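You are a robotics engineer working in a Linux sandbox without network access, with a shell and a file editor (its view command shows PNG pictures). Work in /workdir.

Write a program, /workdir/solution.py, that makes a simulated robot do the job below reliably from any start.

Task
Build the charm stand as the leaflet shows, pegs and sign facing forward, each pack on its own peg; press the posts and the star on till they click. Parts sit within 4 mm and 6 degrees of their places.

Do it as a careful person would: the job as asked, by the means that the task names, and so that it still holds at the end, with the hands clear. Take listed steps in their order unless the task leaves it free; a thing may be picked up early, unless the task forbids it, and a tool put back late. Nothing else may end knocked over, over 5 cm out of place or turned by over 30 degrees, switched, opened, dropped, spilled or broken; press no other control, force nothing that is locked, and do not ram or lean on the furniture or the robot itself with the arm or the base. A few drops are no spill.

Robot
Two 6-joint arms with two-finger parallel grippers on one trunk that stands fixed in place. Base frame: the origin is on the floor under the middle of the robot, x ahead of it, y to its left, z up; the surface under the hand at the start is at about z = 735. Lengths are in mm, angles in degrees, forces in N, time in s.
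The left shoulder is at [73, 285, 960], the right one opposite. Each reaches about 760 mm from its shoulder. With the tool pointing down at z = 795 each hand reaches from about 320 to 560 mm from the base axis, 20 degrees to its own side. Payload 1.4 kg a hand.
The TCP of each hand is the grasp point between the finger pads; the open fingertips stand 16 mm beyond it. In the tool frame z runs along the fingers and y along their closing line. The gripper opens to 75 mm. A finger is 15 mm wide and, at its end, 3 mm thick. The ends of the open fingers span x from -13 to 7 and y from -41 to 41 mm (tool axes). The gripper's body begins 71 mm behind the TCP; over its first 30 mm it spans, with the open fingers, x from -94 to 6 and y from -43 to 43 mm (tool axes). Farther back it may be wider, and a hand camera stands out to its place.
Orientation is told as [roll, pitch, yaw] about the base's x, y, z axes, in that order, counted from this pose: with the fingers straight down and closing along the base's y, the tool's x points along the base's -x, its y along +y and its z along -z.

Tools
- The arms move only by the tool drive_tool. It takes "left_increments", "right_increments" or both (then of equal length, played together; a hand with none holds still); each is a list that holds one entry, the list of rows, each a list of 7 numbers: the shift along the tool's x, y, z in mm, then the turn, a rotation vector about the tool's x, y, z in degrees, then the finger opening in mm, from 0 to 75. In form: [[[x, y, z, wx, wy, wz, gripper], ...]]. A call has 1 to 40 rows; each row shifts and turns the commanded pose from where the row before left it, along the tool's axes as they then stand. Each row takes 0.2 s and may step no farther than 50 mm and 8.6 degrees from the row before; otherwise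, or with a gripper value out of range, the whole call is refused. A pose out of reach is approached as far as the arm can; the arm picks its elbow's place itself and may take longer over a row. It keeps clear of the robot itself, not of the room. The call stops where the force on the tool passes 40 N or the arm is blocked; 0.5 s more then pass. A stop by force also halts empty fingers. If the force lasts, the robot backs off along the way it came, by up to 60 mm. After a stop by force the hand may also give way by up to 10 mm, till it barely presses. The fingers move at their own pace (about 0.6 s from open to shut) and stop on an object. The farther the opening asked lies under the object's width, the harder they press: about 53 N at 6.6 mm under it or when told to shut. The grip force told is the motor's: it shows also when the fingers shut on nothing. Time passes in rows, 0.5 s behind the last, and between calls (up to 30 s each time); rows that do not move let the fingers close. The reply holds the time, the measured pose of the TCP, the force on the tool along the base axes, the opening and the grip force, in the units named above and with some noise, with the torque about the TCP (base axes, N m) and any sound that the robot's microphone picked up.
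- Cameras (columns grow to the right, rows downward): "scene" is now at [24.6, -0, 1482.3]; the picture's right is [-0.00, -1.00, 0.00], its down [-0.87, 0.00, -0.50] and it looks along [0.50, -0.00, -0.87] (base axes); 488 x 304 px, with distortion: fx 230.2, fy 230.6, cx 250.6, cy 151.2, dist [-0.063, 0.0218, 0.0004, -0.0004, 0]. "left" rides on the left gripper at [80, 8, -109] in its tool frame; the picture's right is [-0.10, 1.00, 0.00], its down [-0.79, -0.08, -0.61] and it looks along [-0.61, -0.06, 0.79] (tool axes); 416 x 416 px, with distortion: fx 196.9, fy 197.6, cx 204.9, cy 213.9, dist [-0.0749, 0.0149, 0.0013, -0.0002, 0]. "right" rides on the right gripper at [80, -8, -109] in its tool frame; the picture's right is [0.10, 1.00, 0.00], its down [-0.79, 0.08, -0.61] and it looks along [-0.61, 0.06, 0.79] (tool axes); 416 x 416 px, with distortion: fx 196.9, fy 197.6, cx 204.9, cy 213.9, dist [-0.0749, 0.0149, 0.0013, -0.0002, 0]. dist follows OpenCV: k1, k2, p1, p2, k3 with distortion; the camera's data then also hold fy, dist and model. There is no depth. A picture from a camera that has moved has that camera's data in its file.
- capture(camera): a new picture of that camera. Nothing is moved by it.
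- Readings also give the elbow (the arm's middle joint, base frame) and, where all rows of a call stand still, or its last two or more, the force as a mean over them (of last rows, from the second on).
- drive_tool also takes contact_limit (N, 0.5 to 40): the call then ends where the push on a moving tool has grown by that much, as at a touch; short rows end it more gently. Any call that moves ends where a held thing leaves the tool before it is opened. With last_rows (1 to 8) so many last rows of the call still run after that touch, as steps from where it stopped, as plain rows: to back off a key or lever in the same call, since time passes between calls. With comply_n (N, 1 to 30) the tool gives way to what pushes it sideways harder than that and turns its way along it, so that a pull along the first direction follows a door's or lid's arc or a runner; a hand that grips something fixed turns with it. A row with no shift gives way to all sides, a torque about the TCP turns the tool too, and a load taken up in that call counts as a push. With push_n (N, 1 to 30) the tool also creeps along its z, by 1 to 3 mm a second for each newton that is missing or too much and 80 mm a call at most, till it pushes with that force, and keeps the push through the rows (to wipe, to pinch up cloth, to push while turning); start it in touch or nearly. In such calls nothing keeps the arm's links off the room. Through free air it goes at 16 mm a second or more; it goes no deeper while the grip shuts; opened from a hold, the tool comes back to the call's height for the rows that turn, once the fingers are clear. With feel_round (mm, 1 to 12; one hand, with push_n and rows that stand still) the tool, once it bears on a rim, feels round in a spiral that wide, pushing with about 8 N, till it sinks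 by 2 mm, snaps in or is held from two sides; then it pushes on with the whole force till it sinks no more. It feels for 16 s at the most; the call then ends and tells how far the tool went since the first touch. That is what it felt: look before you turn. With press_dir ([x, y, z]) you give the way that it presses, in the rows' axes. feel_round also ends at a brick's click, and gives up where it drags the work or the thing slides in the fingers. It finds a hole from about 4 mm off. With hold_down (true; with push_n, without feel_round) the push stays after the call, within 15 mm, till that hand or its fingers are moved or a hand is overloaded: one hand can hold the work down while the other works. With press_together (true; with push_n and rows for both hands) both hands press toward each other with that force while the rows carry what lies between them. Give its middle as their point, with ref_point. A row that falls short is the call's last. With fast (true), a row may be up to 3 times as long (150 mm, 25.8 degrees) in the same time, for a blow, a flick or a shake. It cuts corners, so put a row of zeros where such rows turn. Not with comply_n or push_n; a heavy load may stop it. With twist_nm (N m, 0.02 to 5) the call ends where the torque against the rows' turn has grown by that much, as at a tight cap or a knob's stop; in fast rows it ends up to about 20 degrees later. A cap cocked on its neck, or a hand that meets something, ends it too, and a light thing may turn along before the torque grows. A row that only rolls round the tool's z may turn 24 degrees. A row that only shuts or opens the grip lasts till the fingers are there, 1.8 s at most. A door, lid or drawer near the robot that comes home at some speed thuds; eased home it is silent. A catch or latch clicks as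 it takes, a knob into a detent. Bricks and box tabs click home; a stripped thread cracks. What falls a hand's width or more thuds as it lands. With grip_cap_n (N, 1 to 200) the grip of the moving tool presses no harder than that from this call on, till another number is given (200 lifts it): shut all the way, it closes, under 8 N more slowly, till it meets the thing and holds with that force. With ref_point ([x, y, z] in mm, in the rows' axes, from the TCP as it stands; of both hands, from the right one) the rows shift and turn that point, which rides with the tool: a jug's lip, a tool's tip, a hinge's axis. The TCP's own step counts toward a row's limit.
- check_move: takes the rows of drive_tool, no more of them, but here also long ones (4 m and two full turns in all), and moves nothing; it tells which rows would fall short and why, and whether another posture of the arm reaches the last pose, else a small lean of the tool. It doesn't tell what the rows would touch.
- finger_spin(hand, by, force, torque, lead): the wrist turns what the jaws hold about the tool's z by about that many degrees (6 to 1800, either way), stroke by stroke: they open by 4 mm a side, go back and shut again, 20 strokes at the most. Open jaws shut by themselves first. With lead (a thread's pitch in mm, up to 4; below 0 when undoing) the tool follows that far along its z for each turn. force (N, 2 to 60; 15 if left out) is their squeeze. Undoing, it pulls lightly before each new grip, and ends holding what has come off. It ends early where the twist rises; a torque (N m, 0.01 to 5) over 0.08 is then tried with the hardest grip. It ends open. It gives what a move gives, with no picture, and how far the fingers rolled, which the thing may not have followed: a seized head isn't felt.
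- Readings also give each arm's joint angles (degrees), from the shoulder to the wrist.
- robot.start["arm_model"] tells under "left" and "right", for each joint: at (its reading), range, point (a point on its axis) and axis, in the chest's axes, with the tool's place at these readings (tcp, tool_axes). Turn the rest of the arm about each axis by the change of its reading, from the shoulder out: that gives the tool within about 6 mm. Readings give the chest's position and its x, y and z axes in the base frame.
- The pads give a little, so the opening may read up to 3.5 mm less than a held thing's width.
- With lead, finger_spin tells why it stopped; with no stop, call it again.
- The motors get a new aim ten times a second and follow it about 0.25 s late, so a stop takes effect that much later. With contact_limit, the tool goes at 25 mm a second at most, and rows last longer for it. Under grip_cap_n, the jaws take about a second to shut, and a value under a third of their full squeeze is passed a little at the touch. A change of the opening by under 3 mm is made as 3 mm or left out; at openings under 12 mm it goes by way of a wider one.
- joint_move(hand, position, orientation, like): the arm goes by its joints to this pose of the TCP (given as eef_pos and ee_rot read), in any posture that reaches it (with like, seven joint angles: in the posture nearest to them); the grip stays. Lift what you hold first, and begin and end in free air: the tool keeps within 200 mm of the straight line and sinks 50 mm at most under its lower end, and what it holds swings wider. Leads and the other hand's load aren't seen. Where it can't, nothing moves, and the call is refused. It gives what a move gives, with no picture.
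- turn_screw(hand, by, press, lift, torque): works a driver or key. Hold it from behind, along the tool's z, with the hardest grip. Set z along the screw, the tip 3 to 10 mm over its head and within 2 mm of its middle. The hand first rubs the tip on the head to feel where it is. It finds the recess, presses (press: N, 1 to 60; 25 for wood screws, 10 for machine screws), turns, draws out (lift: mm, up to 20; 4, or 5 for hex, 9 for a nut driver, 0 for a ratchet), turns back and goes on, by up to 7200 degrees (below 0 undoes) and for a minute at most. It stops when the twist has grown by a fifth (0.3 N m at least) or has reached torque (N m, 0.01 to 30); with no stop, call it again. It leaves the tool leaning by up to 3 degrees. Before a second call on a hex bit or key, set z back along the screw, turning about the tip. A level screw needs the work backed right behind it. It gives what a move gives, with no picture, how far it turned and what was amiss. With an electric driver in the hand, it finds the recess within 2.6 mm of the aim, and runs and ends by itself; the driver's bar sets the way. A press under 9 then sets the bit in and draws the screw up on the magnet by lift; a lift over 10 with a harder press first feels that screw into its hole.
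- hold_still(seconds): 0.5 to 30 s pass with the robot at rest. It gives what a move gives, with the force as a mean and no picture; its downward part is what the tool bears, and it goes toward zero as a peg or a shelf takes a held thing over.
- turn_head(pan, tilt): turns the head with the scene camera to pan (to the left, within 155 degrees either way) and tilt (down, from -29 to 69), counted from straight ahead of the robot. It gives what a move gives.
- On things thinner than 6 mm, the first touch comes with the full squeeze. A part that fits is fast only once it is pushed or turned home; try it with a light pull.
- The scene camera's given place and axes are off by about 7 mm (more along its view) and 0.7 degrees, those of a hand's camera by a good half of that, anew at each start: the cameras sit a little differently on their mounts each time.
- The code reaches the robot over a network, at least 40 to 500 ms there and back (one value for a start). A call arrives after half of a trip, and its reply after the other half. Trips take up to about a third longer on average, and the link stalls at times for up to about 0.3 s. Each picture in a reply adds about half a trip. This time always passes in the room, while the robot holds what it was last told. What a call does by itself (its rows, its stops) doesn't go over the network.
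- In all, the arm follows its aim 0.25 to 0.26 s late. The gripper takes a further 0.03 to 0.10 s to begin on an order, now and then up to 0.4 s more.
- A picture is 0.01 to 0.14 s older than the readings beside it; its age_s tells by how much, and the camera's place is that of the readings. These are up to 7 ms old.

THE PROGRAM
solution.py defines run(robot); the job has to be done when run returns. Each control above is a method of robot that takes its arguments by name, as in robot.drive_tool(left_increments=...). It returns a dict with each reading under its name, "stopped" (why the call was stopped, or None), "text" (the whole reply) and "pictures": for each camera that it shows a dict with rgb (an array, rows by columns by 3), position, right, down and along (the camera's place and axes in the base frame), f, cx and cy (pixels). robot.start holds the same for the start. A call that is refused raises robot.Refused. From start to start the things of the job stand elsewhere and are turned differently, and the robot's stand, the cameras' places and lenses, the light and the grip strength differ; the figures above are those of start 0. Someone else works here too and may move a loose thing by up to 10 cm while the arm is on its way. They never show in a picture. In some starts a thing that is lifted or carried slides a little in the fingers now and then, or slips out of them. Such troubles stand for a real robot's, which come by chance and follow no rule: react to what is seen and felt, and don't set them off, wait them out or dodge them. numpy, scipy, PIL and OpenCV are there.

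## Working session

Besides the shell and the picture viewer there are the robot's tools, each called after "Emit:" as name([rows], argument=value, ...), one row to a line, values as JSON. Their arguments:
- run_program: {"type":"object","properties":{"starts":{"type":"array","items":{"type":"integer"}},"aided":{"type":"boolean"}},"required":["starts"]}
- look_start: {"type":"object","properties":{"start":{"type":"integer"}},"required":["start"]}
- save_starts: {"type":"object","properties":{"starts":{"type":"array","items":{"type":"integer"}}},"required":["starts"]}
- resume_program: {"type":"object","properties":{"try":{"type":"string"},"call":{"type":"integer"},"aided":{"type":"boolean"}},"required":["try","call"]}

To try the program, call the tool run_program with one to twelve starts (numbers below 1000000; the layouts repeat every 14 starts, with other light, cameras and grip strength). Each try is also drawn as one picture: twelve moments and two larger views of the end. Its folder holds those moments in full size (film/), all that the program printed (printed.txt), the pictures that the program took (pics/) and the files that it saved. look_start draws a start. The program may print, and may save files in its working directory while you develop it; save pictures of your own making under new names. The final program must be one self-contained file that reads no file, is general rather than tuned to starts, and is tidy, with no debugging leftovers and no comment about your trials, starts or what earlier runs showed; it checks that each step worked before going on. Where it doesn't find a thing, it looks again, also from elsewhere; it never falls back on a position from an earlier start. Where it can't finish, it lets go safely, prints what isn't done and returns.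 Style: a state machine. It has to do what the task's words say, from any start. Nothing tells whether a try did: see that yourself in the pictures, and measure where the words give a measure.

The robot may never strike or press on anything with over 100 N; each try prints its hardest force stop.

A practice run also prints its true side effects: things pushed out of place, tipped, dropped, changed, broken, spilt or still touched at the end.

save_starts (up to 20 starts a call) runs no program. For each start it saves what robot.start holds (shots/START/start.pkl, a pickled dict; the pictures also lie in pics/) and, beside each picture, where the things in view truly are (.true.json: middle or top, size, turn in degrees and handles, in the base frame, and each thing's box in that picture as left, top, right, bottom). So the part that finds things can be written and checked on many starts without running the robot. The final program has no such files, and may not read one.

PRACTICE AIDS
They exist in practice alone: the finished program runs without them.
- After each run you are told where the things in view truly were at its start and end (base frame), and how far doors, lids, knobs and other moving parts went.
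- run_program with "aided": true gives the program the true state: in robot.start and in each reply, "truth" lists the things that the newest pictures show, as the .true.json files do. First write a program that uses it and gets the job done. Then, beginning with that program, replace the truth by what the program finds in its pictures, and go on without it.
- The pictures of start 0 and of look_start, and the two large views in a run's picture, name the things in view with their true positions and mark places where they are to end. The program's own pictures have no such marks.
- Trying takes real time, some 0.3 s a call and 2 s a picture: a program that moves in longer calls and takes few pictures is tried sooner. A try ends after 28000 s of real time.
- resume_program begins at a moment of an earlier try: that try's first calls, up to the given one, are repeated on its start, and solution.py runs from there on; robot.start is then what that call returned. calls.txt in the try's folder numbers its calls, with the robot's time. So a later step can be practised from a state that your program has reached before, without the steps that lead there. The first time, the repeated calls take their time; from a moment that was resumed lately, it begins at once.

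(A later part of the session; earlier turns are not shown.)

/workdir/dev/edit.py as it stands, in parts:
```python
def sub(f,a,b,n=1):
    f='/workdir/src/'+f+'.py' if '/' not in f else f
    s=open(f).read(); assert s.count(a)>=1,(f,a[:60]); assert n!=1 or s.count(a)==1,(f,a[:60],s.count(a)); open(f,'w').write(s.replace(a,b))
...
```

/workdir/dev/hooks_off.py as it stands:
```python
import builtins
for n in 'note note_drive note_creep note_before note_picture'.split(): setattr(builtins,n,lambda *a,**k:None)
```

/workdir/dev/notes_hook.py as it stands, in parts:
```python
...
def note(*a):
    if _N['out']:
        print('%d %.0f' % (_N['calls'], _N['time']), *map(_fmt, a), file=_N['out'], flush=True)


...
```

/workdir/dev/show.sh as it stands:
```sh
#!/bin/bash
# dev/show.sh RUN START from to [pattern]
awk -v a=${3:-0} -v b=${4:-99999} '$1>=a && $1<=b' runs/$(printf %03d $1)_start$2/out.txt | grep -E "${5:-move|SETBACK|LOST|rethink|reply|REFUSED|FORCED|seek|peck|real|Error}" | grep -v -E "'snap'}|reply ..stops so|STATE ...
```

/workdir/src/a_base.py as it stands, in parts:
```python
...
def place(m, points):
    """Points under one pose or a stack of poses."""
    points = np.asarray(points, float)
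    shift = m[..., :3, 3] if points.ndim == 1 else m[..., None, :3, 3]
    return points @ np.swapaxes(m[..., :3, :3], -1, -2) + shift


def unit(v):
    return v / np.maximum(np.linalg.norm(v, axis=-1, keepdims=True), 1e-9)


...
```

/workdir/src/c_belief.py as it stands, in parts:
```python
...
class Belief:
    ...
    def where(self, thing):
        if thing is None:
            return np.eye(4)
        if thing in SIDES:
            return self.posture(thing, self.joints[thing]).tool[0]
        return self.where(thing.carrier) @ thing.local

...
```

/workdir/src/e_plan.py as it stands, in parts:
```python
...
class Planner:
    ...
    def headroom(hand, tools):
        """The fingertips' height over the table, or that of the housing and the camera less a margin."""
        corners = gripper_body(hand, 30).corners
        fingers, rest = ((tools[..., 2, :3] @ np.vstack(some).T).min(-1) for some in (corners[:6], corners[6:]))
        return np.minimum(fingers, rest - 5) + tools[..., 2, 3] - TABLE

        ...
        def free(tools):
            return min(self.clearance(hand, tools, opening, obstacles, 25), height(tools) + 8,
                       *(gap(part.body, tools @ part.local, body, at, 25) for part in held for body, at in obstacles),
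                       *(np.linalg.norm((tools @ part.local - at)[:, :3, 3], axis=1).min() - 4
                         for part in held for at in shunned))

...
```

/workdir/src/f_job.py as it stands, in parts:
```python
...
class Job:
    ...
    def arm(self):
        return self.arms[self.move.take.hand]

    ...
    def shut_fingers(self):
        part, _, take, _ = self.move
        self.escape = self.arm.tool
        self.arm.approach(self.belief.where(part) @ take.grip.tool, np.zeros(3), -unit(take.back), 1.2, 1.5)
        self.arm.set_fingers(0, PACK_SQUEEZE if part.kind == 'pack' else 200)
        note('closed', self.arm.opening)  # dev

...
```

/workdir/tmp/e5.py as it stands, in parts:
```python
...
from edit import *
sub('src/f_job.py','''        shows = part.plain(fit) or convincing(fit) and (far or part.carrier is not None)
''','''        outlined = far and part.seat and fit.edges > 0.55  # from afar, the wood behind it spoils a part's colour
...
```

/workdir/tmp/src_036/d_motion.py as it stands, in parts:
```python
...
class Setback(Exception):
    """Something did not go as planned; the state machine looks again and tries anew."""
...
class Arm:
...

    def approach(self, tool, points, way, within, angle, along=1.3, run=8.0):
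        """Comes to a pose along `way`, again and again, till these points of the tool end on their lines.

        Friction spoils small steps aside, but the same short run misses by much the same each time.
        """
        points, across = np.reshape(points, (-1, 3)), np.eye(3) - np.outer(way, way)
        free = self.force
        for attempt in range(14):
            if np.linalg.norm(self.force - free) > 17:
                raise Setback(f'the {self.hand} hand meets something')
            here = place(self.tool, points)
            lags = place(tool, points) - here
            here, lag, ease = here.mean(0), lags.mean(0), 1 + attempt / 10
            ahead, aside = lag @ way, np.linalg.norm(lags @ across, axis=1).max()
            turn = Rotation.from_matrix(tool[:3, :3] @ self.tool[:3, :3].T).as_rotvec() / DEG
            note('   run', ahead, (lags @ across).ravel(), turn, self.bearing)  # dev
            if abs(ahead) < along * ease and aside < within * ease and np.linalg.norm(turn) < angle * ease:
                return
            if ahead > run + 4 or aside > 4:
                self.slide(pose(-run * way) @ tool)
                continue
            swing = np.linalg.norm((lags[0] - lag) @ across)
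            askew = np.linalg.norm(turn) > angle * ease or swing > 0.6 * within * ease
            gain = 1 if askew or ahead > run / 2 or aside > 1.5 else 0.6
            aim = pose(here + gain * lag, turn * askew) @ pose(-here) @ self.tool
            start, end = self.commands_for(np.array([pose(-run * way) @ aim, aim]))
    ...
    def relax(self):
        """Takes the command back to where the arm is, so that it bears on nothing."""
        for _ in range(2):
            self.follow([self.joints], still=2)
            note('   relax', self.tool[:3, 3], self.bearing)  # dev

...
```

```bash
cd /workdir; cat dev/replay.py; python3 dev/replay.py 36:128 "[8,10,12,14]" 1.7 2
```

```text
"""python3 dev/replay.py run "[calls]" scale ncols [crop] [raw] -> tmp/a.png"""
import sys,glob,pickle,importlib;sys.path[:0]=['/workdir/src','/workdir/dev']
import hooks_off
from f_job import *
np.set_printoptions(precision=2,suppress=True,linewidth=200)
def rundir(n): return sorted(glob.glob('/workdir/runs/%03d_start%s'%(int(str(n).split(':')[0]),(str(n)+':*').split(':')[1])))[0]
def load(n): return pickle.load(open(rundir(n)+'/log.pkl','rb'))
def restore(s):
    parts=[Part(k,c) for k,c,*_ in s['parts']];B=Belief(parts);B.state=s['state'].copy()
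    if s['cov'] is not None: B.covariance=s['cov'].copy()
    B.joints=dict(s['joints']);B.opening=dict(s['opening']);B.mats=dict(s['mats'])
    for p,(k,c,car,loc,m,*se) in zip(parts,s['parts']): p.seat=se and se[0] and Seat(*se[0]) or None;p.carrier=parts[car] if isinstance(car,int) else car;p.local=loc;p.misses=m
    return B
def data(e):
    d=dict(e['data']);d['rgb']=cv2.imdecode(d['rgb'],1);return d
def draw(B,pic,rgb,k=3,raw=False):
    im=cv2.resize(np.ascontiguousarray(rgb[:,:,::-1]),None,fx=k,fy=k,interpolation=cv2.INTER_CUBIC);cam=B.camera_slope(pic)[0]
    for p in [] if raw else B.known():
        seen=inv(cam)@B.where(p);m=visible_marks(pic,p.body,seen,B.others(pic,[p],p.body,seen),6/k)
        for u in pic.project(place(seen,m.points)):
            x,y=np.round((u+.5)*k-.5).astype(int);d=1+(k>1.6);im[y:y+d,x:x+d]=(0,0,255) if p.kind!='pack' else (0,255,0)
    return im
def sheet(ims,nc):
    h=max(i.shape[0] for i in ims);w=max(i.shape[1] for i in ims)
    ims=[cv2.copyMakeBorder(i,0,h-i.shape[0],0,w-i.shape[1],0) for i in ims]
    while len(ims)%nc: ims.append(ims[0]*0)
    cv2.imwrite('/workdir/tmp/a.png',np.vstack([np.hstack(ims[i:i+nc]) for i in range(0,len(ims),nc)]))
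if __name__=='__main__':
    L={e['call']:e for e in load(sys.argv[1]) if e['kind']=='pic'};k=float(sys.argv[3]);ims=[]
    crop=eval(sys.argv[5]) if len(sys.argv)>5 else (0,130,416,416)
    for c in eval(sys.argv[2]):
        if c not in L: continue
        e=L[c];B=restore(e['after']);d=data(e);im=draw(B,B.prepare(d,e['camera']),d['rgb'],k,'raw' in sys.argv)
        if e['camera']!='scene': im=im[::-1,::-1]
        l,t,r,b=(np.array(crop if e['camera']!='scene' or len(sys.argv)>5 else (36,0,452,286))*k).astype(int);im=np.ascontiguousarray(im[t:b,l:r])
        cv2.putText(im,str(c),(4,18),0,.7,(0,255,255),2);ims.append(im)
    sheet(ims,int(sys.argv[4]))
```

View /workdir/tmp/a.png

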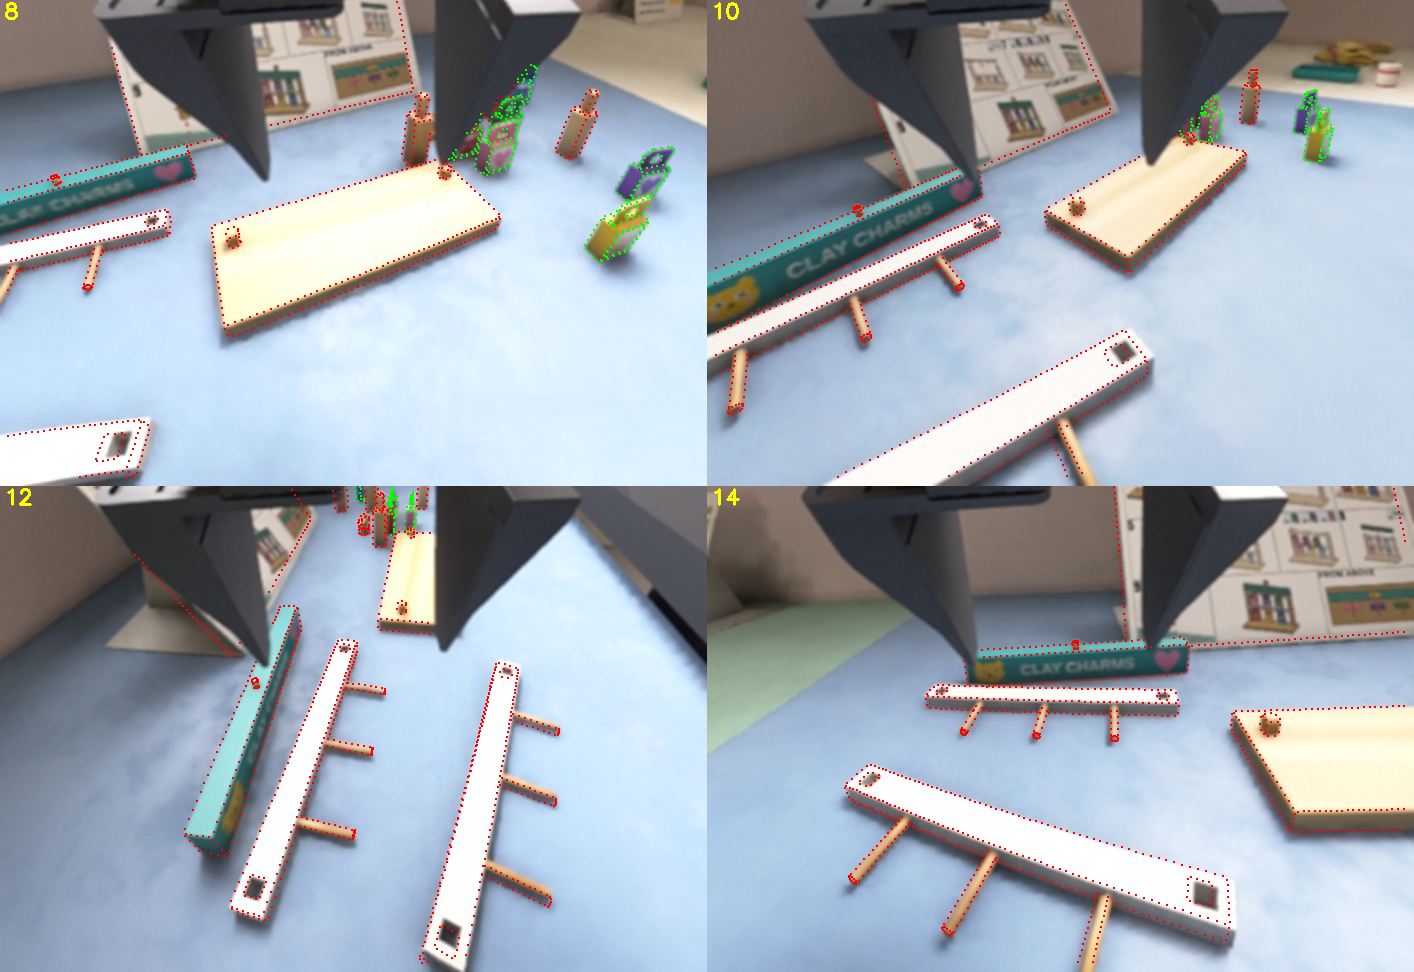

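```bash
cd /workdir; cat > tmp/e1.py <<'E'
import sys; sys.path.insert(0,'dev')
from edit import *
sub('src/d_motion.py','''    def approach(self, tool, points, way, within, angle, along=1.3, run=8.0):
        """Comes to a pose along `way`, again and again, till these points of the tool end on their lines.

        Friction spoils small steps aside, but the same short run misses by much the same each time.
        """''','''    def approach(self, tool, points, way, within, angle, along=1.3, run=8.0, low=False):
        """Comes to a pose along `way`, again and again, till these points of the tool end on their lines.

        Friction spoils small steps aside, but the same short run misses by much the same each time.
        At a `low` pose, a touch on the table just short of it will also do.
        """''')
sub('src/d_motion.py','''            if np.linalg.norm(self.force - free) > 17:
                raise Setback(f'the {self.hand} hand meets something')
            here = place(self.tool, points)
            lags = place(tool, points) - here
''','''            here = place(self.tool, points)
            lags = place(tool, points) - here
            if low and self.bearing > free[2] + 8 and abs(lags[:, :2]).max() < 3 and lags[:, 2].min() > -6:
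                note('   table', lags.ravel(), self.bearing - free[2])  # dev
                return self.relax()
            if np.linalg.norm(self.force - free) > 17:
                raise Setback(f'the {self.hand} hand meets something')
''')
sub('src/f_job.py','''        self.escape = self.arm.tool
        self.arm.approach(self.belief.where(part) @ take.grip.tool, np.zeros(3), -unit(take.back), 1.2, 1.5)
''','''        self.escape, tool = self.arm.tool, self.belief.where(part) @ take.grip.tool
        self.arm.approach(tool, np.zeros(3), -unit(take.back), 1.2, 1.5, low=self.planner.headroom(take.hand, tool) < 6)
''')
E
python3 tmp/e1.py; python3 dev/build.py; cat tmp/t4a.txt | cut -c1-200
```

```text
2736 lines
0 57s built 14 missing [] RELAY red pack@4 r w18 p22 y89 c1.2>[ 510. -360.] 0 c1.1 | RELAY yellow pack@5 r w40 p7 y-8 c1.4>[ 285. -225.] -59 c1.4 | RELAY green pack@11 r w40 p0 y4 c1.2>[ 285. -315.] -
1 40s built 14 missing [] RELAY yellow pack@5 r w40 p0 y4 c1.4>[ 285. -180.] -59 c1.2 | RELAY pink pack@11 r w18 p22 y-85 c1.1>[ 330. -315.] 40 c1.1
```

Emit:
run_program(starts=[140,141,142,143,144,145,146,147,148,149,150,153], aided=true)

```text
start 140: the program ran to its end; ended at 1304 s after 746 calls; force stops 0; side effects: none; picture: runs/037_start140/film.png
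truly, at the start (base frame, mm): peg rail middle [325.0, 214.0, 742.0], turned -68.0 degrees; red bear pack middle [459.0, -271.0, 768.0], turned -91.0 degrees; yellow bear pack middle [305.0, -247.0, 768.0], turned -98.0 degrees; blue bear pack middle [512.0, -401.0, 768.0], turned -89.0 degrees; peg rail middle [497.0, 219.0, 742.0], turned -83.0 degrees; pink heart pack middle [346.0, -306.0, 768.0], turned -122.0 degrees; purple heart pack middle [409.0, -320.0, 768.0], turned -82.0 degrees; green heart pack middle [283.0, -402.0, 768.0], turned -86.0 degrees; header sign middle [626.0, 154.0, 757.0], turned -98.0 degrees; square post middle [616.0, -239.0, 782.0], turned -112.0 degrees; square post middle [550.0, -289.0, 782.0], turned -54.0 degrees; square post middle [683.0, -296.0, 782.0], turned -125.0 degrees; square post middle [593.0, -505.0, 782.0], turned -97.0 degrees; star topper middle [552.0, -218.0, 754.0], turned -63.0 degrees; stand foot middle [433.0, -100.0, 751.0], turned -90.0 degrees
truly, at the end (base frame, mm): peg rail middle [434.0, -100.0, 826.0], turned -90.0 degrees; red bear pack middle [423.0, -34.0, 802.0], turned -90.0 degrees; yellow bear pack middle [426.0, -100.0, 802.0], turned -90.0 degrees; blue bear pack middle [426.0, -166.0, 802.0], turned -90.0 degrees; peg rail middle [434.0, -100.0, 906.0], turned -90.0 degrees; pink heart pack middle [425.0, -34.0, 882.0], turned -90.0 degrees; purple heart pack middle [425.0, -100.0, 882.0], turned -90.0 degrees; green heart pack middle [425.0, -166.0, 882.0], turned -90.0 degrees; header sign middle [455.0, -100.0, 935.0], turned -90.0 degrees; square post middle [455.0, -212.0, 880.0], turned -90.0 degrees; square post middle [455.0, 12.0, 800.0], turned 90.0 degrees; square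 post middle [455.0, 12.0, 880.0], turned 0.0 degrees; square post middle [455.0, -212.0, 800.0], turned 0.0 degrees; star topper middle [455.0, -100.0, 969.0], turned -90.0 degrees
The stand is built.

start 141: the program ran to its end; ended at 1378 s after 708 calls; force stops 0; side effects: none; picture: runs/037_start141/film.png
truly, at the start (base frame, mm): peg rail middle [298.0, 200.0, 742.0], turned -69.0 degrees; red bear pack middle [477.0, -322.0, 768.0], turned -108.0 degrees; yellow bear pack middle [279.0, -225.0, 768.0], turned -86.0 degrees; blue bear pack middle [564.0, -437.0, 768.0], turned -73.0 degrees; peg rail middle [518.0, 190.0, 742.0], turned -90.0 degrees; pink heart pack middle [302.0, -309.0, 768.0], turned -85.0 degrees; purple heart pack middle [418.0, -377.0, 768.0], turned -85.0 degrees; green heart pack middle [385.0, -507.0, 768.0], turned -103.0 degrees; header sign middle [585.0, 72.0, 757.0], turned -88.0 degrees; square post middle [579.0, -284.0, 782.0], turned -107.0 degrees; square post middle [514.0, -253.0, 782.0], turned -82.0 degrees; square post middle [611.0, -435.0, 782.0], turned -105.0 degrees; square post middle [598.0, -385.0, 782.0], turned -72.0 degrees; star topper middle [589.0, -233.0, 754.0], turned -76.0 degrees; stand foot middle [433.0, -100.0, 751.0], turned -90.0 degrees
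truly, at the end (base frame, mm): peg rail middle [434.0, -100.0, 826.0], turned -90.0 degrees; red bear pack middle [424.0, -34.0, 802.0], turned -90.0 degrees; yellow bear pack middle [424.0, -100.0, 802.0], turned -90.0 degrees; blue bear pack middle [425.0, -166.0, 802.0], turned -90.0 degrees; peg rail middle [434.0, -100.0, 906.0], turned -90.0 degrees; pink heart pack middle [425.0, -34.0, 882.0], turned -90.0 degrees; purple heart pack middle [425.0, -100.0, 882.0], turned -90.0 degrees; green heart pack middle [424.0, -166.0, 882.0], turned -90.0 degrees; header sign middle [455.0, -100.0, 935.0], turned -90.0 degrees; square post middle [455.0, -212.0, 800.0], turned -90.0 degrees; square post middle [455.0, 12.0, 800.0], turned 89.0 degrees; square post middle [455.0, -212.0, 880.0], turned 0.0 degrees; square post middle [455.0, 12.0, 880.0], turned 90.0 degrees; star topper middle [455.0, -100.0, 969.0], turned -90.0 degrees
Setback: the sign does not show in the hand.
Setback: the sign does not show in the hand.
Setback: the sign does not show in the hand.
Setback: the sign does not show in the hand.
Setback: the sign does not show in the hand.
The stand is built.

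start 142: the program ran to its end; ended at 1122 s after 669 calls; force stops 0; side effects: none; picture: runs/037_start142/film.png
truly, at the start (base frame, mm): peg rail middle [352.0, 306.0, 742.0], turned -106.0 degrees; red bear pack middle [497.0, -172.0, 768.0], turned -92.0 degrees; yellow bear pack middle [319.0, -210.0, 768.0], turned -96.0 degrees; blue bear pack middle [578.0, -352.0, 768.0], turned -125.0 degrees; peg rail middle [497.0, 296.0, 742.0], turned -93.0 degrees; pink heart pack middle [460.0, -192.0, 768.0], turned -92.0 degrees; purple heart pack middle [353.0, -316.0, 768.0], turned -103.0 degrees; green heart pack middle [500.0, -246.0, 768.0], turned -87.0 degrees; header sign middle [577.0, 267.0, 757.0], turned -84.0 degrees; square post middle [509.0, -109.0, 782.0], turned -90.0 degrees; square post middle [440.0, -307.0, 782.0], turned -86.0 degrees; square post middle [551.0, -278.0, 782.0], turned -83.0 degrees; square post middle [618.0, -271.0, 782.0], turned -80.0 degrees; star topper middle [547.0, -156.0, 754.0], turned -115.0 degrees; stand foot middle [433.0, 0.0, 751.0], turned -90.0 degrees
truly, at the end (base frame, mm): peg rail middle [434.0, 0.0, 906.0], turned -90.0 degrees; red bear pack middle [423.0, 66.0, 802.0], turned -90.0 degrees; yellow bear pack middle [425.0, 0.0, 802.0], turned -90.0 degrees; blue bear pack middle [426.0, -66.0, 802.0], turned -90.0 degrees; peg rail middle [434.0, 0.0, 826.0], turned -90.0 degrees; pink heart pack middle [424.0, 66.0, 882.0], turned -90.0 degrees; purple heart pack middle [425.0, 0.0, 882.0], turned -90.0 degrees; green heart pack middle [425.0, -66.0, 882.0], turned -91.0 degrees; header sign middle [455.0, 0.0, 935.0], turned -90.0 degrees; square post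 middle [455.0, -112.0, 880.0], turned 0.0 degrees; square post middle [455.0, 112.0, 800.0], turned 90.0 degrees; square post middle [455.0, -112.0, 800.0], turned 0.0 degrees; square post middle [455.0, 112.0, 880.0], turned 0.0 degrees; star topper middle [455.0, 0.0, 969.0], turned -90.0 degrees; paint middle [268.0, -799.0, 762.0], turned -90.0 degrees
The stand is built.

start 143: the program ran to its end; ended at 1083 s after 668 calls; force stops 0; side effects: none; picture: runs/037_start143/film.png
truly, at the start (base frame, mm): peg rail middle [300.0, 262.0, 742.0], turned -103.0 degrees; red bear pack middle [605.0, -186.0, 768.0], turned -84.0 degrees; yellow bear pack middle [308.0, -211.0, 768.0], turned -82.0 degrees; blue bear pack middle [535.0, -348.0, 768.0], turned -79.0 degrees; peg rail middle [449.0, 282.0, 742.0], turned -98.0 degrees; pink heart pack middle [337.0, -290.0, 768.0], turned -118.0 degrees; purple heart pack middle [445.0, -304.0, 768.0], turned -89.0 degrees; green heart pack middle [396.0, -332.0, 768.0], turned -86.0 degrees; header sign middle [605.0, 211.0, 757.0], turned -84.0 degrees; square post middle [534.0, -197.0, 782.0], turned -93.0 degrees; square post middle [576.0, -275.0, 782.0], turned -101.0 degrees; square post middle [578.0, -330.0, 782.0], turned -108.0 degrees; square post middle [572.0, -404.0, 782.0], turned -92.0 degrees; star topper middle [595.0, -5.0, 754.0], turned -66.0 degrees; stand foot middle [433.0, 0.0, 751.0], turned -90.0 degrees
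truly, at the end (base frame, mm): peg rail middle [434.0, 0.0, 826.0], turned -90.0 degrees; red bear pack middle [423.0, 66.0, 802.0], turned -90.0 degrees; yellow bear pack middle [425.0, 0.0, 802.0], turned -90.0 degrees; blue bear pack middle [424.0, -66.0, 802.0], turned -90.0 degrees; peg rail middle [435.0, 0.0, 906.0], turned -90.0 degrees; pink heart pack middle [424.0, 66.0, 882.0], turned -90.0 degrees; purple heart pack middle [424.0, 0.0, 882.0], turned -90.0 degrees; green heart pack middle [424.0, -66.0, 882.0], turned -90.0 degrees; header sign middle [455.0, 0.0, 935.0], turned -90.0 degrees; square post middle [455.0, 112.0, 800.0], turned 0.0 degrees; square post middle [455.0, -112.0, 800.0], turned -91.0 degrees; square post middle [455.0, -112.0, 880.0], turned -1.0 degrees; square post middle [455.0, 112.0, 880.0], turned -1.0 degrees; star topper middle [455.0, 0.0, 969.0], turned -89.0 degrees; paint middle [268.0, -799.0, 762.0], turned -90.0 degrees
Setback: the left arm does not get to its place.
The stand is built.

start 144: the program ran to its end; ended at 1239 s after 797 calls; force stops 0; side effects: none; picture: runs/037_start144/film.png
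truly, at the start (base frame, mm): peg rail middle [397.0, 342.0, 742.0], turned -96.0 degrees; red bear pack middle [582.0, -201.0, 768.0], turned -92.0 degrees; yellow bear pack middle [474.0, -176.0, 768.0], turned -93.0 degrees; blue bear pack middle [544.0, -383.0, 768.0], turned -87.0 degrees; peg rail middle [507.0, 328.0, 742.0], turned -96.0 degrees; pink heart pack middle [282.0, -240.0, 768.0], turned -105.0 degrees; purple heart pack middle [384.0, -199.0, 768.0], turned -71.0 degrees; green heart pack middle [335.0, -311.0, 768.0], turned -52.0 degrees; header sign middle [595.0, 239.0, 757.0], turned -93.0 degrees; square post middle [607.0, -154.0, 782.0], turned -90.0 degrees; square post middle [540.0, -191.0, 782.0], turned -84.0 degrees; square post middle [438.0, -298.0, 782.0], turned -125.0 degrees; square post middle [563.0, -288.0, 782.0], turned -98.0 degrees; star topper middle [580.0, -4.0, 754.0], turned -115.0 degrees; paint middle [268.0, -799.0, 762.0], turned -90.0 degrees
truly, at the end (base frame, mm): peg rail middle [434.0, 0.0, 906.0], turned -90.0 degrees; red bear pack middle [424.0, 66.0, 802.0], turned -90.0 degrees; yellow bear pack middle [425.0, 0.0, 802.0], turned -90.0 degrees; blue bear pack middle [426.0, -66.0, 802.0], turned -90.0 degrees; peg rail middle [434.0, 0.0, 826.0], turned -90.0 degrees; pink heart pack middle [425.0, 66.0, 882.0], turned -89.0 degrees; purple heart pack middle [423.0, 0.0, 882.0], turned -89.0 degrees; green heart pack middle [426.0, -66.0, 882.0], turned -90.0 degrees; header sign middle [455.0, 0.0, 935.0], turned -90.0 degrees; square post middle [455.0, -112.0, 880.0], turned -1.0 degrees; square post middle [455.0, 112.0, 800.0], turned 0.0 degrees; square post middle [455.0, -112.0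, 800.0], turned -1.0 degrees; square post middle [455.0, 112.0, 880.0], turned -1.0 degrees; star topper middle [455.0, 0.0, 969.0], turned -90.0 degrees; paint middle [268.0, -799.0, 762.0], turned -90.0 degrees
Setback: the right arm does not get to its place.
The stand is built.

start 145: the program ran to its end; ended at 1056 s after 621 calls; force stops 0; side effects: none; picture: runs/037_start145/film.png
truly, at the start (base frame, mm): peg rail middle [366.0, 259.0, 742.0], turned -119.0 degrees; red bear pack middle [488.0, -265.0, 768.0], turned -110.0 degrees; yellow bear pack middle [336.0, -195.0, 768.0], turned -75.0 degrees; blue bear pack middle [570.0, -293.0, 768.0], turned -118.0 degrees; peg rail middle [546.0, 230.0, 742.0], turned -93.0 degrees; pink heart pack middle [374.0, -336.0, 768.0], turned -129.0 degrees; purple heart pack middle [530.0, -379.0, 768.0], turned -86.0 degrees; green heart pack middle [443.0, -392.0, 768.0], turned -84.0 degrees; header sign middle [644.0, 207.0, 757.0], turned -93.0 degrees; square post middle [710.0, -192.0, 782.0], turned -102.0 degrees; square post middle [621.0, -282.0, 782.0], turned -52.0 degrees; square post middle [731.0, -277.0, 782.0], turned -99.0 degrees; square post middle [577.0, -401.0, 782.0], turned -63.0 degrees; star topper middle [583.0, -190.0, 754.0], turned -108.0 degrees; stand foot middle [483.0, -50.0, 751.0], turned -90.0 degrees
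truly, at the end (base frame, mm): peg rail middle [484.0, -51.0, 826.0], turned -90.0 degrees; red bear pack middle [473.0, 15.0, 802.0], turned -90.0 degrees; yellow bear pack middle [475.0, -51.0, 802.0], turned -90.0 degrees; blue bear pack middle [476.0, -117.0, 802.0], turned -90.0 degrees; peg rail middle [484.0, -50.0, 906.0], turned -90.0 degrees; pink heart pack middle [474.0, 16.0, 882.0], turned -89.0 degrees; purple heart pack middle [474.0, -50.0, 882.0], turned -89.0 degrees; green heart pack middle [475.0, -116.0, 882.0], turned -89.0 degrees; header sign middle [505.0, -50.0, 935.0], turned -90.0 degrees; square post middle [505.0, 62.0, 880.0], turned 0.0 degrees; square post middle [505.0, 62.0, 800.0], turned -91.0 degrees; square post middle [505.0, -162.0, 880.0], turned 0.0 degrees; square post middle [505.0, -162.0, 800.0], turned -1.0 degrees; star topper middle [505.0, -50.0, 969.0], turned -90.0 degrees; paint middle [318.0, -849.0, 762.0], turned -90.0 degrees
Setback: the right arm does not get to its place.
Setback: the fingers missed the sign.
The stand is built.

start 146: the program ran to its end; ended at 1227 s after 630 calls; force stops 0; side effects: none; picture: runs/037_start146/film.png
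truly, at the start (base frame, mm): peg rail middle [286.0, 187.0, 742.0], turned -79.0 degrees; red bear pack middle [554.0, -218.0, 768.0], turned -77.0 degrees; yellow bear pack middle [519.0, -138.0, 768.0], turned -93.0 degrees; blue bear pack middle [477.0, -408.0, 768.0], turned -51.0 degrees; peg rail middle [399.0, 323.0, 742.0], turned -91.0 degrees; pink heart pack middle [414.0, -243.0, 768.0], turned -100.0 degrees; purple heart pack middle [354.0, -214.0, 768.0], turned -89.0 degrees; green heart pack middle [536.0, -316.0, 768.0], turned -120.0 degrees; header sign middle [593.0, 216.0, 757.0], turned -85.0 degrees; square post middle [671.0, -57.0, 782.0], turned -54.0 degrees; square post middle [619.0, -237.0, 782.0], turned -60.0 degrees; square post middle [679.0, -227.0, 782.0], turned -61.0 degrees; square post middle [651.0, -305.0, 782.0], turned -70.0 degrees; star topper middle [605.0, -64.0, 754.0], turned -98.0 degrees; stand foot middle [433.0, 0.0, 751.0], turned -90.0 degrees
truly, at the end (base frame, mm): peg rail middle [434.0, 0.0, 826.0], turned -90.0 degrees; red bear pack middle [425.0, 66.0, 802.0], turned -90.0 degrees; yellow bear pack middle [426.0, 0.0, 802.0], turned -90.0 degrees; blue bear pack middle [425.0, -66.0, 802.0], turned -90.0 degrees; peg rail middle [434.0, 0.0, 906.0], turned -90.0 degrees; pink heart pack middle [424.0, 66.0, 882.0], turned -90.0 degrees; purple heart pack middle [424.0, 0.0, 882.0], turned -90.0 degrees; green heart pack middle [425.0, -66.0, 882.0], turned -89.0 degrees; header sign middle [455.0, 0.0, 935.0], turned -90.0 degrees; square post middle [455.0, 112.0, 880.0], turned -91.0 degrees; square post middle [455.0, 112.0, 800.0], turned 0.0 degrees; square post middle [455.0, -112.0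, 880.0], turned 0.0 degrees; square post middle [455.0, -112.0, 800.0], turned 0.0 degrees; star topper middle [455.0, 0.0, 969.0], turned -91.0 degrees; paint middle [268.0, -799.0, 762.0], turned -90.0 degrees
The stand is built.

start 147: the program ran to its end; ended at 1164 s after 659 calls; force stops 0; side effects: none; picture: runs/037_start147/film.png
truly, at the start (base frame, mm): peg rail middle [418.0, 388.0, 742.0], turned -119.0 degrees; red bear pack middle [553.0, -122.0, 768.0], turned -94.0 degrees; yellow bear pack middle [490.0, -139.0, 768.0], turned -106.0 degrees; blue bear pack middle [492.0, -317.0, 768.0], turned -86.0 degrees; peg rail middle [556.0, 366.0, 742.0], turned -90.0 degrees; pink heart pack middle [401.0, -237.0, 768.0], turned -50.0 degrees; purple heart pack middle [508.0, -212.0, 768.0], turned -85.0 degrees; green heart pack middle [563.0, -203.0, 768.0], turned -61.0 degrees; header sign middle [673.0, 298.0, 757.0], turned -114.0 degrees; square post middle [624.0, -106.0, 782.0], turned -80.0 degrees; square post middle [562.0, -63.0, 782.0], turned -96.0 degrees; square post middle [621.0, -278.0, 782.0], turned -97.0 degrees; square post middle [547.0, -374.0, 782.0], turned -101.0 degrees; star topper middle [608.0, 64.0, 754.0], turned -65.0 degrees; paint middle [318.0, -749.0, 762.0], turned -90.0 degrees; dauber middle [318.0, -829.0, 763.0], turned -90.0 degrees
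truly, at the end (base frame, mm): peg rail middle [485.0, 50.0, 906.0], turned -90.0 degrees; red bear pack middle [475.0, 116.0, 802.0], turned -90.0 degrees; yellow bear pack middle [474.0, 50.0, 802.0], turned -90.0 degrees; blue bear pack middle [474.0, -16.0, 802.0], turned -90.0 degrees; peg rail middle [484.0, 50.0, 826.0], turned -90.0 degrees; pink heart pack middle [474.0, 116.0, 882.0], turned -90.0 degrees; purple heart pack middle [473.0, 50.0, 882.0], turned -90.0 degrees; green heart pack middle [474.0, -16.0, 882.0], turned -89.0 degrees; header sign middle [505.0, 50.0, 935.0], turned -90.0 degrees; square post middle [505.0, -62.0, 880.0], turned -1.0 degrees; square post middle [505.0, 162.0, 800.0], turned -179.0 degrees; square post middle [505.0, 162.0, 880.0], turned -90.0 degrees; square post middle [505.0, -62.0, 800.0], turned -1.0 degrees; star topper middle [505.0, 50.0, 969.0], turned -90.0 degrees; paint middle [318.0, -749.0, 762.0], turned -90.0 degrees; dauber middle [318.0, -829.0, 763.0], turned -90.0 degrees
The stand is built.

start 148: the program ran to its end; ended at 1198 s after 628 calls; force stops 0; side effects: none; picture: runs/037_start148/film.png
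truly, at the start (base frame, mm): peg rail middle [348.0, 183.0, 742.0], turned -91.0 degrees; red bear pack middle [558.0, -249.0, 768.0], turned -61.0 degrees; yellow bear pack middle [383.0, -212.0, 768.0], turned -105.0 degrees; blue bear pack middle [512.0, -410.0, 768.0], turned -95.0 degrees; peg rail middle [520.0, 265.0, 742.0], turned -76.0 degrees; pink heart pack middle [415.0, -271.0, 768.0], turned -84.0 degrees; purple heart pack middle [501.0, -247.0, 768.0], turned -78.0 degrees; green heart pack middle [378.0, -431.0, 768.0], turned -130.0 degrees; header sign middle [634.0, 203.0, 757.0], turned -95.0 degrees; square post middle [615.0, -238.0, 782.0], turned -99.0 degrees; square post middle [621.0, -288.0, 782.0], turned -91.0 degrees; square post middle [605.0, -385.0, 782.0], turned -96.0 degrees; square post middle [484.0, -300.0, 782.0], turned -93.0 degrees; star topper middle [599.0, -158.0, 754.0], turned -101.0 degrees; stand foot middle [483.0, -50.0, 751.0], turned -90.0 degrees
truly, at the end (base frame, mm): peg rail middle [484.0, -49.0, 826.0], turned -90.0 degrees; red bear pack middle [474.0, 17.0, 802.0], turned -90.0 degrees; yellow bear pack middle [475.0, -49.0, 802.0], turned -90.0 degrees; blue bear pack middle [474.0, -115.0, 802.0], turned -90.0 degrees; peg rail middle [484.0, -50.0, 906.0], turned -90.0 degrees; pink heart pack middle [474.0, 16.0, 882.0], turned -90.0 degrees; purple heart pack middle [474.0, -50.0, 882.0], turned -90.0 degrees; green heart pack middle [474.0, -116.0, 882.0], turned -90.0 degrees; header sign middle [505.0, -50.0, 935.0], turned -90.0 degrees; square post middle [505.0, 62.0, 880.0], turned -90.0 degrees; square post middle [505.0, -162.0, 880.0], turned 0.0 degrees; square post middle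 [505.0, 62.0, 800.0], turned -90.0 degrees; square post middle [505.0, -162.0, 800.0], turned 90.0 degrees; star topper middle [505.0, -50.0, 969.0], turned -90.0 degrees; paint middle [318.0, -849.0, 762.0], turned -90.0 degrees
The stand is built.

start 149: the program ran to its end; ended at 1040 s after 628 calls; force stops 0; side effects: none; picture: runs/037_start149/film.png
truly, at the start (base frame, mm): peg rail middle [352.0, 286.0, 742.0], turned -125.0 degrees; red bear pack middle [452.0, -218.0, 768.0], turned -67.0 degrees; yellow bear pack middle [368.0, -225.0, 768.0], turned -125.0 degrees; blue bear pack middle [562.0, -392.0, 768.0], turned -75.0 degrees; peg rail middle [531.0, 295.0, 742.0], turned -95.0 degrees; pink heart pack middle [412.0, -298.0, 768.0], turned -61.0 degrees; purple heart pack middle [567.0, -275.0, 768.0], turned -124.0 degrees; green heart pack middle [517.0, -345.0, 768.0], turned -82.0 degrees; header sign middle [620.0, 282.0, 757.0], turned -94.0 degrees; square post middle [543.0, -148.0, 782.0], turned -76.0 degrees; square post middle [515.0, -199.0, 782.0], turned -87.0 degrees; square post middle [638.0, -214.0, 782.0], turned -71.0 degrees; square post middle [635.0, -288.0, 782.0], turned -102.0 degrees; star topper middle [598.0, -97.0, 754.0], turned -101.0 degrees; stand foot middle [433.0, 0.0, 751.0], turned -90.0 degrees
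truly, at the end (base frame, mm): peg rail middle [434.0, 0.0, 906.0], turned -90.0 degrees; red bear pack middle [426.0, 66.0, 802.0], turned -90.0 degrees; yellow bear pack middle [424.0, 0.0, 802.0], turned -90.0 degrees; blue bear pack middle [425.0, -66.0, 802.0], turned -90.0 degrees; peg rail middle [434.0, 0.0, 826.0], turned -90.0 degrees; pink heart pack middle [425.0, 66.0, 882.0], turned -90.0 degrees; purple heart pack middle [425.0, 0.0, 882.0], turned -90.0 degrees; green heart pack middle [425.0, -66.0, 882.0], turned -90.0 degrees; header sign middle [455.0, 0.0, 935.0], turned -90.0 degrees; square post middle [455.0, -112.0, 800.0], turned 89.0 degrees; square post middle [455.0, 112.0, 800.0], turned -91.0 degrees; square post middle [455.0, 112.0, 880.0], turned 0.0 degrees; square post middle [455.0, -112.0, 880.0], turned 0.0 degrees; star topper middle [455.0, 0.0, 969.0], turned -91.0 degrees; paint middle [268.0, -799.0, 762.0], turned -90.0 degrees
Setback: the star does not line up.
The stand is built.

start 150: the program ran to its end; ended at 1321 s after 679 calls; force stops 0; side effects: none; picture: runs/037_start150/film.png
truly, at the start (base frame, mm): peg rail middle [327.0, 189.0, 742.0], turned -90.0 degrees; red bear pack middle [438.0, -353.0, 768.0], turned -82.0 degrees; yellow bear pack middle [275.0, -198.0, 768.0], turned -55.0 degrees; blue bear pack middle [459.0, -474.0, 768.0], turned -83.0 degrees; peg rail middle [483.0, 201.0, 742.0], turned -87.0 degrees; pink heart pack middle [330.0, -403.0, 768.0], turned -80.0 degrees; purple heart pack middle [378.0, -332.0, 768.0], turned -76.0 degrees; green heart pack middle [322.0, -488.0, 768.0], turned -64.0 degrees; header sign middle [598.0, 110.0,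 757.0], turned -94.0 degrees; square post middle [542.0, -295.0, 782.0], turned -84.0 degrees; square post middle [524.0, -252.0, 782.0], turned -114.0 degrees; square post middle [537.0, -434.0, 782.0], turned -94.0 degrees; square post middle [628.0, -465.0, 782.0], turned -120.0 degrees; star topper middle [548.0, -116.0, 754.0], turned -92.0 degrees; stand foot middle [433.0, -100.0, 751.0], turned -90.0 degrees
truly, at the end (base frame, mm): peg rail middle [434.0, -100.0, 826.0], turned -90.0 degrees; red bear pack middle [424.0, -34.0, 802.0], turned -90.0 degrees; yellow bear pack middle [424.0, -100.0, 802.0], turned -90.0 degrees; blue bear pack middle [425.0, -166.0, 802.0], turned -90.0 degrees; peg rail middle [434.0, -100.0, 906.0], turned -90.0 degrees; pink heart pack middle [425.0, -34.0, 882.0], turned -90.0 degrees; purple heart pack middle [425.0, -100.0, 882.0], turned -90.0 degrees; green heart pack middle [426.0, -166.0, 882.0], turned -90.0 degrees; header sign middle [455.0, -100.0, 935.0], turned -90.0 degrees; square post middle [455.0, -212.0, 800.0], turned -91.0 degrees; square post middle [455.0, 12.0, 880.0], turned 180.0 degrees; square post middle [455.0, 12.0, 800.0], turned 90.0 degrees; square post middle [455.0, -212.0, 880.0], turned -1.0 degrees; star topper middle [455.0, -100.0, 969.0], turned -90.0 degrees
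Setback: the fingers missed the rail.
The stand is built.

start 153: the program ran to its end; ended at 1324 s after 664 calls; force stops 0; side effects: none; picture: runs/037_start153/film.png
truly, at the start (base frame, mm): peg rail middle [347.0, 201.0, 742.0], turned -91.0 degrees; red bear pack middle [556.0, -167.0, 768.0], turned -100.0 degrees; yellow bear pack middle [382.0, -221.0, 768.0], turned -61.0 degrees; blue bear pack middle [404.0, -354.0, 768.0], turned -65.0 degrees; peg rail middle [495.0, 312.0, 742.0], turned -91.0 degrees; pink heart pack middle [450.0, -283.0, 768.0], turned -55.0 degrees; purple heart pack middle [453.0, -174.0, 768.0], turned -86.0 degrees; green heart pack middle [351.0, -349.0, 768.0], turned -57.0 degrees; header sign middle [657.0, 323.0, 757.0], turned -79.0 degrees; square post middle [666.0, -168.0, 782.0], turned -76.0 degrees; square post middle [489.0, -225.0, 782.0], turned -97.0 degrees; square post middle [698.0, -265.0, 782.0], turned -54.0 degrees; square post middle [567.0, -271.0, 782.0], turned -113.0 degrees; star topper middle [679.0, -77.0, 754.0], turned -76.0 degrees; stand foot middle [483.0, 0.0, 751.0], turned -90.0 degrees
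truly, at the end (base frame, mm): peg rail middle [484.0, 1.0, 826.0], turned -90.0 degrees; red bear pack middle [474.0, 67.0, 802.0], turned -90.0 degrees; yellow bear pack middle [472.0, 1.0, 802.0], turned -90.0 degrees; blue bear pack middle [473.0, -65.0, 802.0], turned -90.0 degrees; peg rail middle [484.0, 0.0, 906.0], turned -90.0 degrees; pink heart pack middle [474.0, 66.0, 882.0], turned -90.0 degrees; purple heart pack middle [473.0, 0.0, 882.0], turned -90.0 degrees; green heart pack middle [473.0, -66.0, 882.0], turned -90.0 degrees; header sign middle [505.0, 0.0, 935.0], turned -90.0 degrees; square post middle [505.0, 112.0, 800.0], turned 0.0 degrees; square post middle [504.0, -112.0, 800.0], turned 0.0 degrees; square post middle [504.0, -112.0, 880.0], turned 0.0 degrees; square post middle [505.0, 112.0, 880.0], turned -91.0 degrees; star topper middle [505.0, 0.0, 969.0], turned -90.0 degrees; paint middle [318.0, -799.0, 762.0], turned -90.0 degrees
Setback: the left arm was stopped: stopped in row 9 (left hand): the held thing left the tool; the commanded pose is now the measured one.
The stand is built.
```

```bash
cd /workdir; cut -c1-60 tmp/t4a.txt; grep -n "SETBACK\|table\|LOST" runs/037_start*/out.txt | cut -c1-170; grep -h "real" runs/037_start*/out.txt
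```

```text
0 57s built 14 missing [] RELAY red pack@4 r w18 p22 y89 c1.
1 40s built 14 missing [] RELAY yellow pack@5 r w40 p0 y4 c1
2 38s built 14 missing [] RELAY red pack@4 r w40 p7 y-2 c1.6
3 39s built 14 missing [] RELAY star@0 l w8 p45 y-65 c0.5>[2
4 193s built 14 missing [] RELAY star@0 r w8 p37 y64 c0.2>[2
5 134s built 14 missing [] sign l w5 p45 y-3 c3.3>c5.1
runs/037_start141/out.txt:614:523 993 SETBACK the sign does not show in the hand
runs/037_start141/out.txt:626:532 1006 SETBACK the sign does not show in the hand
runs/037_start141/out.txt:638:541 1021 SETBACK the sign does not show in the hand
runs/037_start141/out.txt:651:550 1046 SETBACK the sign does not show in the hand
runs/037_start141/out.txt:663:559 1068 SETBACK the sign does not show in the hand
runs/037_start141/out.txt:666:567 1085 LOST sign
runs/037_start143/out.txt:55:49 112 SETBACK the left arm does not get to its place
runs/037_start144/out.txt:797:728 1137 SETBACK the right arm does not get to its place
runs/037_start145/out.txt:350:288 440 SETBACK the right arm does not get to its place
runs/037_start145/out.txt:600:489 792 LOST sign
runs/037_start145/out.txt:601:489 792 SETBACK the fingers missed the sign
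runs/037_start149/out.txt:677:586 970 SETBACK the star does not line up
runs/037_start150/out.txt:56:47 127 LOST star
runs/037_start150/out.txt:192:165 341 LOST rail
runs/037_start150/out.txt:193:165 341 SETBACK the fingers missed the rail
runs/037_start153/out.txt:471:416 764 SETBACK the left arm was stopped: stopped in row 9 (left hand): the held thing left the tool; the commanded pose is now the measured
runs/037_start153/out.txt:473:416 764 LOST rail
746 1304 real 2147.22 cpu 336.72
708 1377 real 2303.25 cpu 407.67
669 1122 real 2007.32 cpu 304.74
668 1083 real 1902.23 cpu 289.21
797 1239 real 2126.14 cpu 324.63
621 1056 real 2028.85 cpu 333.73
630 1227 real 1960.60 cpu 271.08
659 1164 real 2053.12 cpu 324.64
628 1197 real 1923.58 cpu 266.67
628 1040 real 1906.04 cpu 286.74
679 1321 real 2330.66 cpu 436.48
664 1324 real 2236.56 cpu 376.17
```

```bash
cd /workdir; W=170 dev/show.sh 37 141 505 580 "move|pic|SETB|LOST|rethink|jump|closed|inspect|seek" | head -70
```

```text
506 pic R *foot:84/99/64 *pink:84/98/99
507 pic scene *foot:90/100/14
507 move sign sign1@0 <L w20 at[586 82 757] p52 y-87 c0.8> <L w20 at[456 -91 935] p52 y-89 c4.5>
510 pic L *foot:78/100/92 *sign:97/95/90 red:81/13/37! blue:65/0/42!
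512 pic L *foot:82/100/60 *sign:93/88/82 blue:64/14/63!
518 closed 19.50
521 pic L 
522 pic L 
523 pic L 
523 SETBACK the sign does not show in the hand
525 pic scene *foot:78/98/80
526 pic L 
527 pic L 
528 pic L 
528 rethink sign sign1@0 <L w20 at[457 -92 936] p52 y-90 c5.6>
530 pic L *foot:94/100/3
531 pic L *foot:87/100/3
532 pic L *foot:86/100/3
532 SETBACK the sign does not show in the hand
534 pic scene *foot:76/98/69
535 pic L *foot:94/100/2
536 pic L *foot:95/100/2
537 pic L *foot:94/100/2
537 rethink sign sign1@0 <L w20 at[457 -91 936] p52 y-89 c7.1>
539 pic L *foot:96/50/2
540 pic L *foot:95/50/2
541 pic L *foot:95/50/2
541 SETBACK the sign does not show in the hand
543 pic scene *foot:76/98/70
544 jump foot [-2.1 0.3 0.1] [-0 0.1 0.3] 0.93 0.97
544 pic L *foot:97/99/10
545 pic L *foot:97/99/9
546 pic L *foot:96/99/7
546 rethink sign None <L w20 at[300 -39 758] p52 y-90 c0.8>
548 pic L *foot:78/100/19
549 pic L *foot:79/100/19
550 pic L *foot:79/100/19
550 SETBACK the sign does not show in the hand
552 pic scene *foot:77/99/40
553 pic L *foot:78/99/19
554 pic L *foot:79/100/19
555 pic L *foot:78/100/19
555 rethink sign None <L w20 at[300 -9 758] p52 y-91 c0.8>
557 pic L *foot:72/100/26 rail:60/13/32!
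558 pic L *foot:77/100/25 rail:63/13/32!
559 pic L *foot:77/100/25 rail:62/8/32!
559 SETBACK the sign does not show in the hand
567 LOST sign
570 pic scene *foot:78/98/65
572 pic scene *foot:79/98/80
574 pic R foot:95/100/59
574 inspect sign ([300.4 -11.9 756.2] [-0 0 1]) 1.00 (0.96 0.77 1.00)
576 pic R foot:96/99/17
576 inspect sign ([300 -11.8 756.7] [-0 0 1]) 2.00 (0.96 0.79 1.00) (0.96 1.00 1.00)
576 move sign sign1@0 <R w20 at[300 -17 759] p30 y89 c0.0> <R w20 at[457 -102 937] p30 y90 c1.8>
578 pic R *foot:83/97/11 *sign:96/99/100
580 pic R *foot:81/100/6 *sign:97/92/72
```

```bash
cd /workdir; python3 dev/replay.py 37:141 "[512,521,530,548]" 1.3 2 "(0,0,416,416)"; W=170 dev/show.sh 37 141 512 521 "."
```

```text
512 pic L *foot:82/100/60 *sign:93/88/82 blue:64/14/63!
512 STATE grasp
512 run 52.71 [0.6 -0.4 0.3] [-0.7 -0.2 -0.7] 0.70
513 run 7.90 [-0.7 1.3 -1.1] [0.1 0.5 0.7] 1.70
515 run -0.54 [1 -1.7 1.4] [0.1 0.1 0.8] 1.50
517 run 0.48 [-0.5 0.2 -0.2] [0.2 0.2 0.8] 1.20
518 closed 19.50
519 STATE carry
521 pic L 
```

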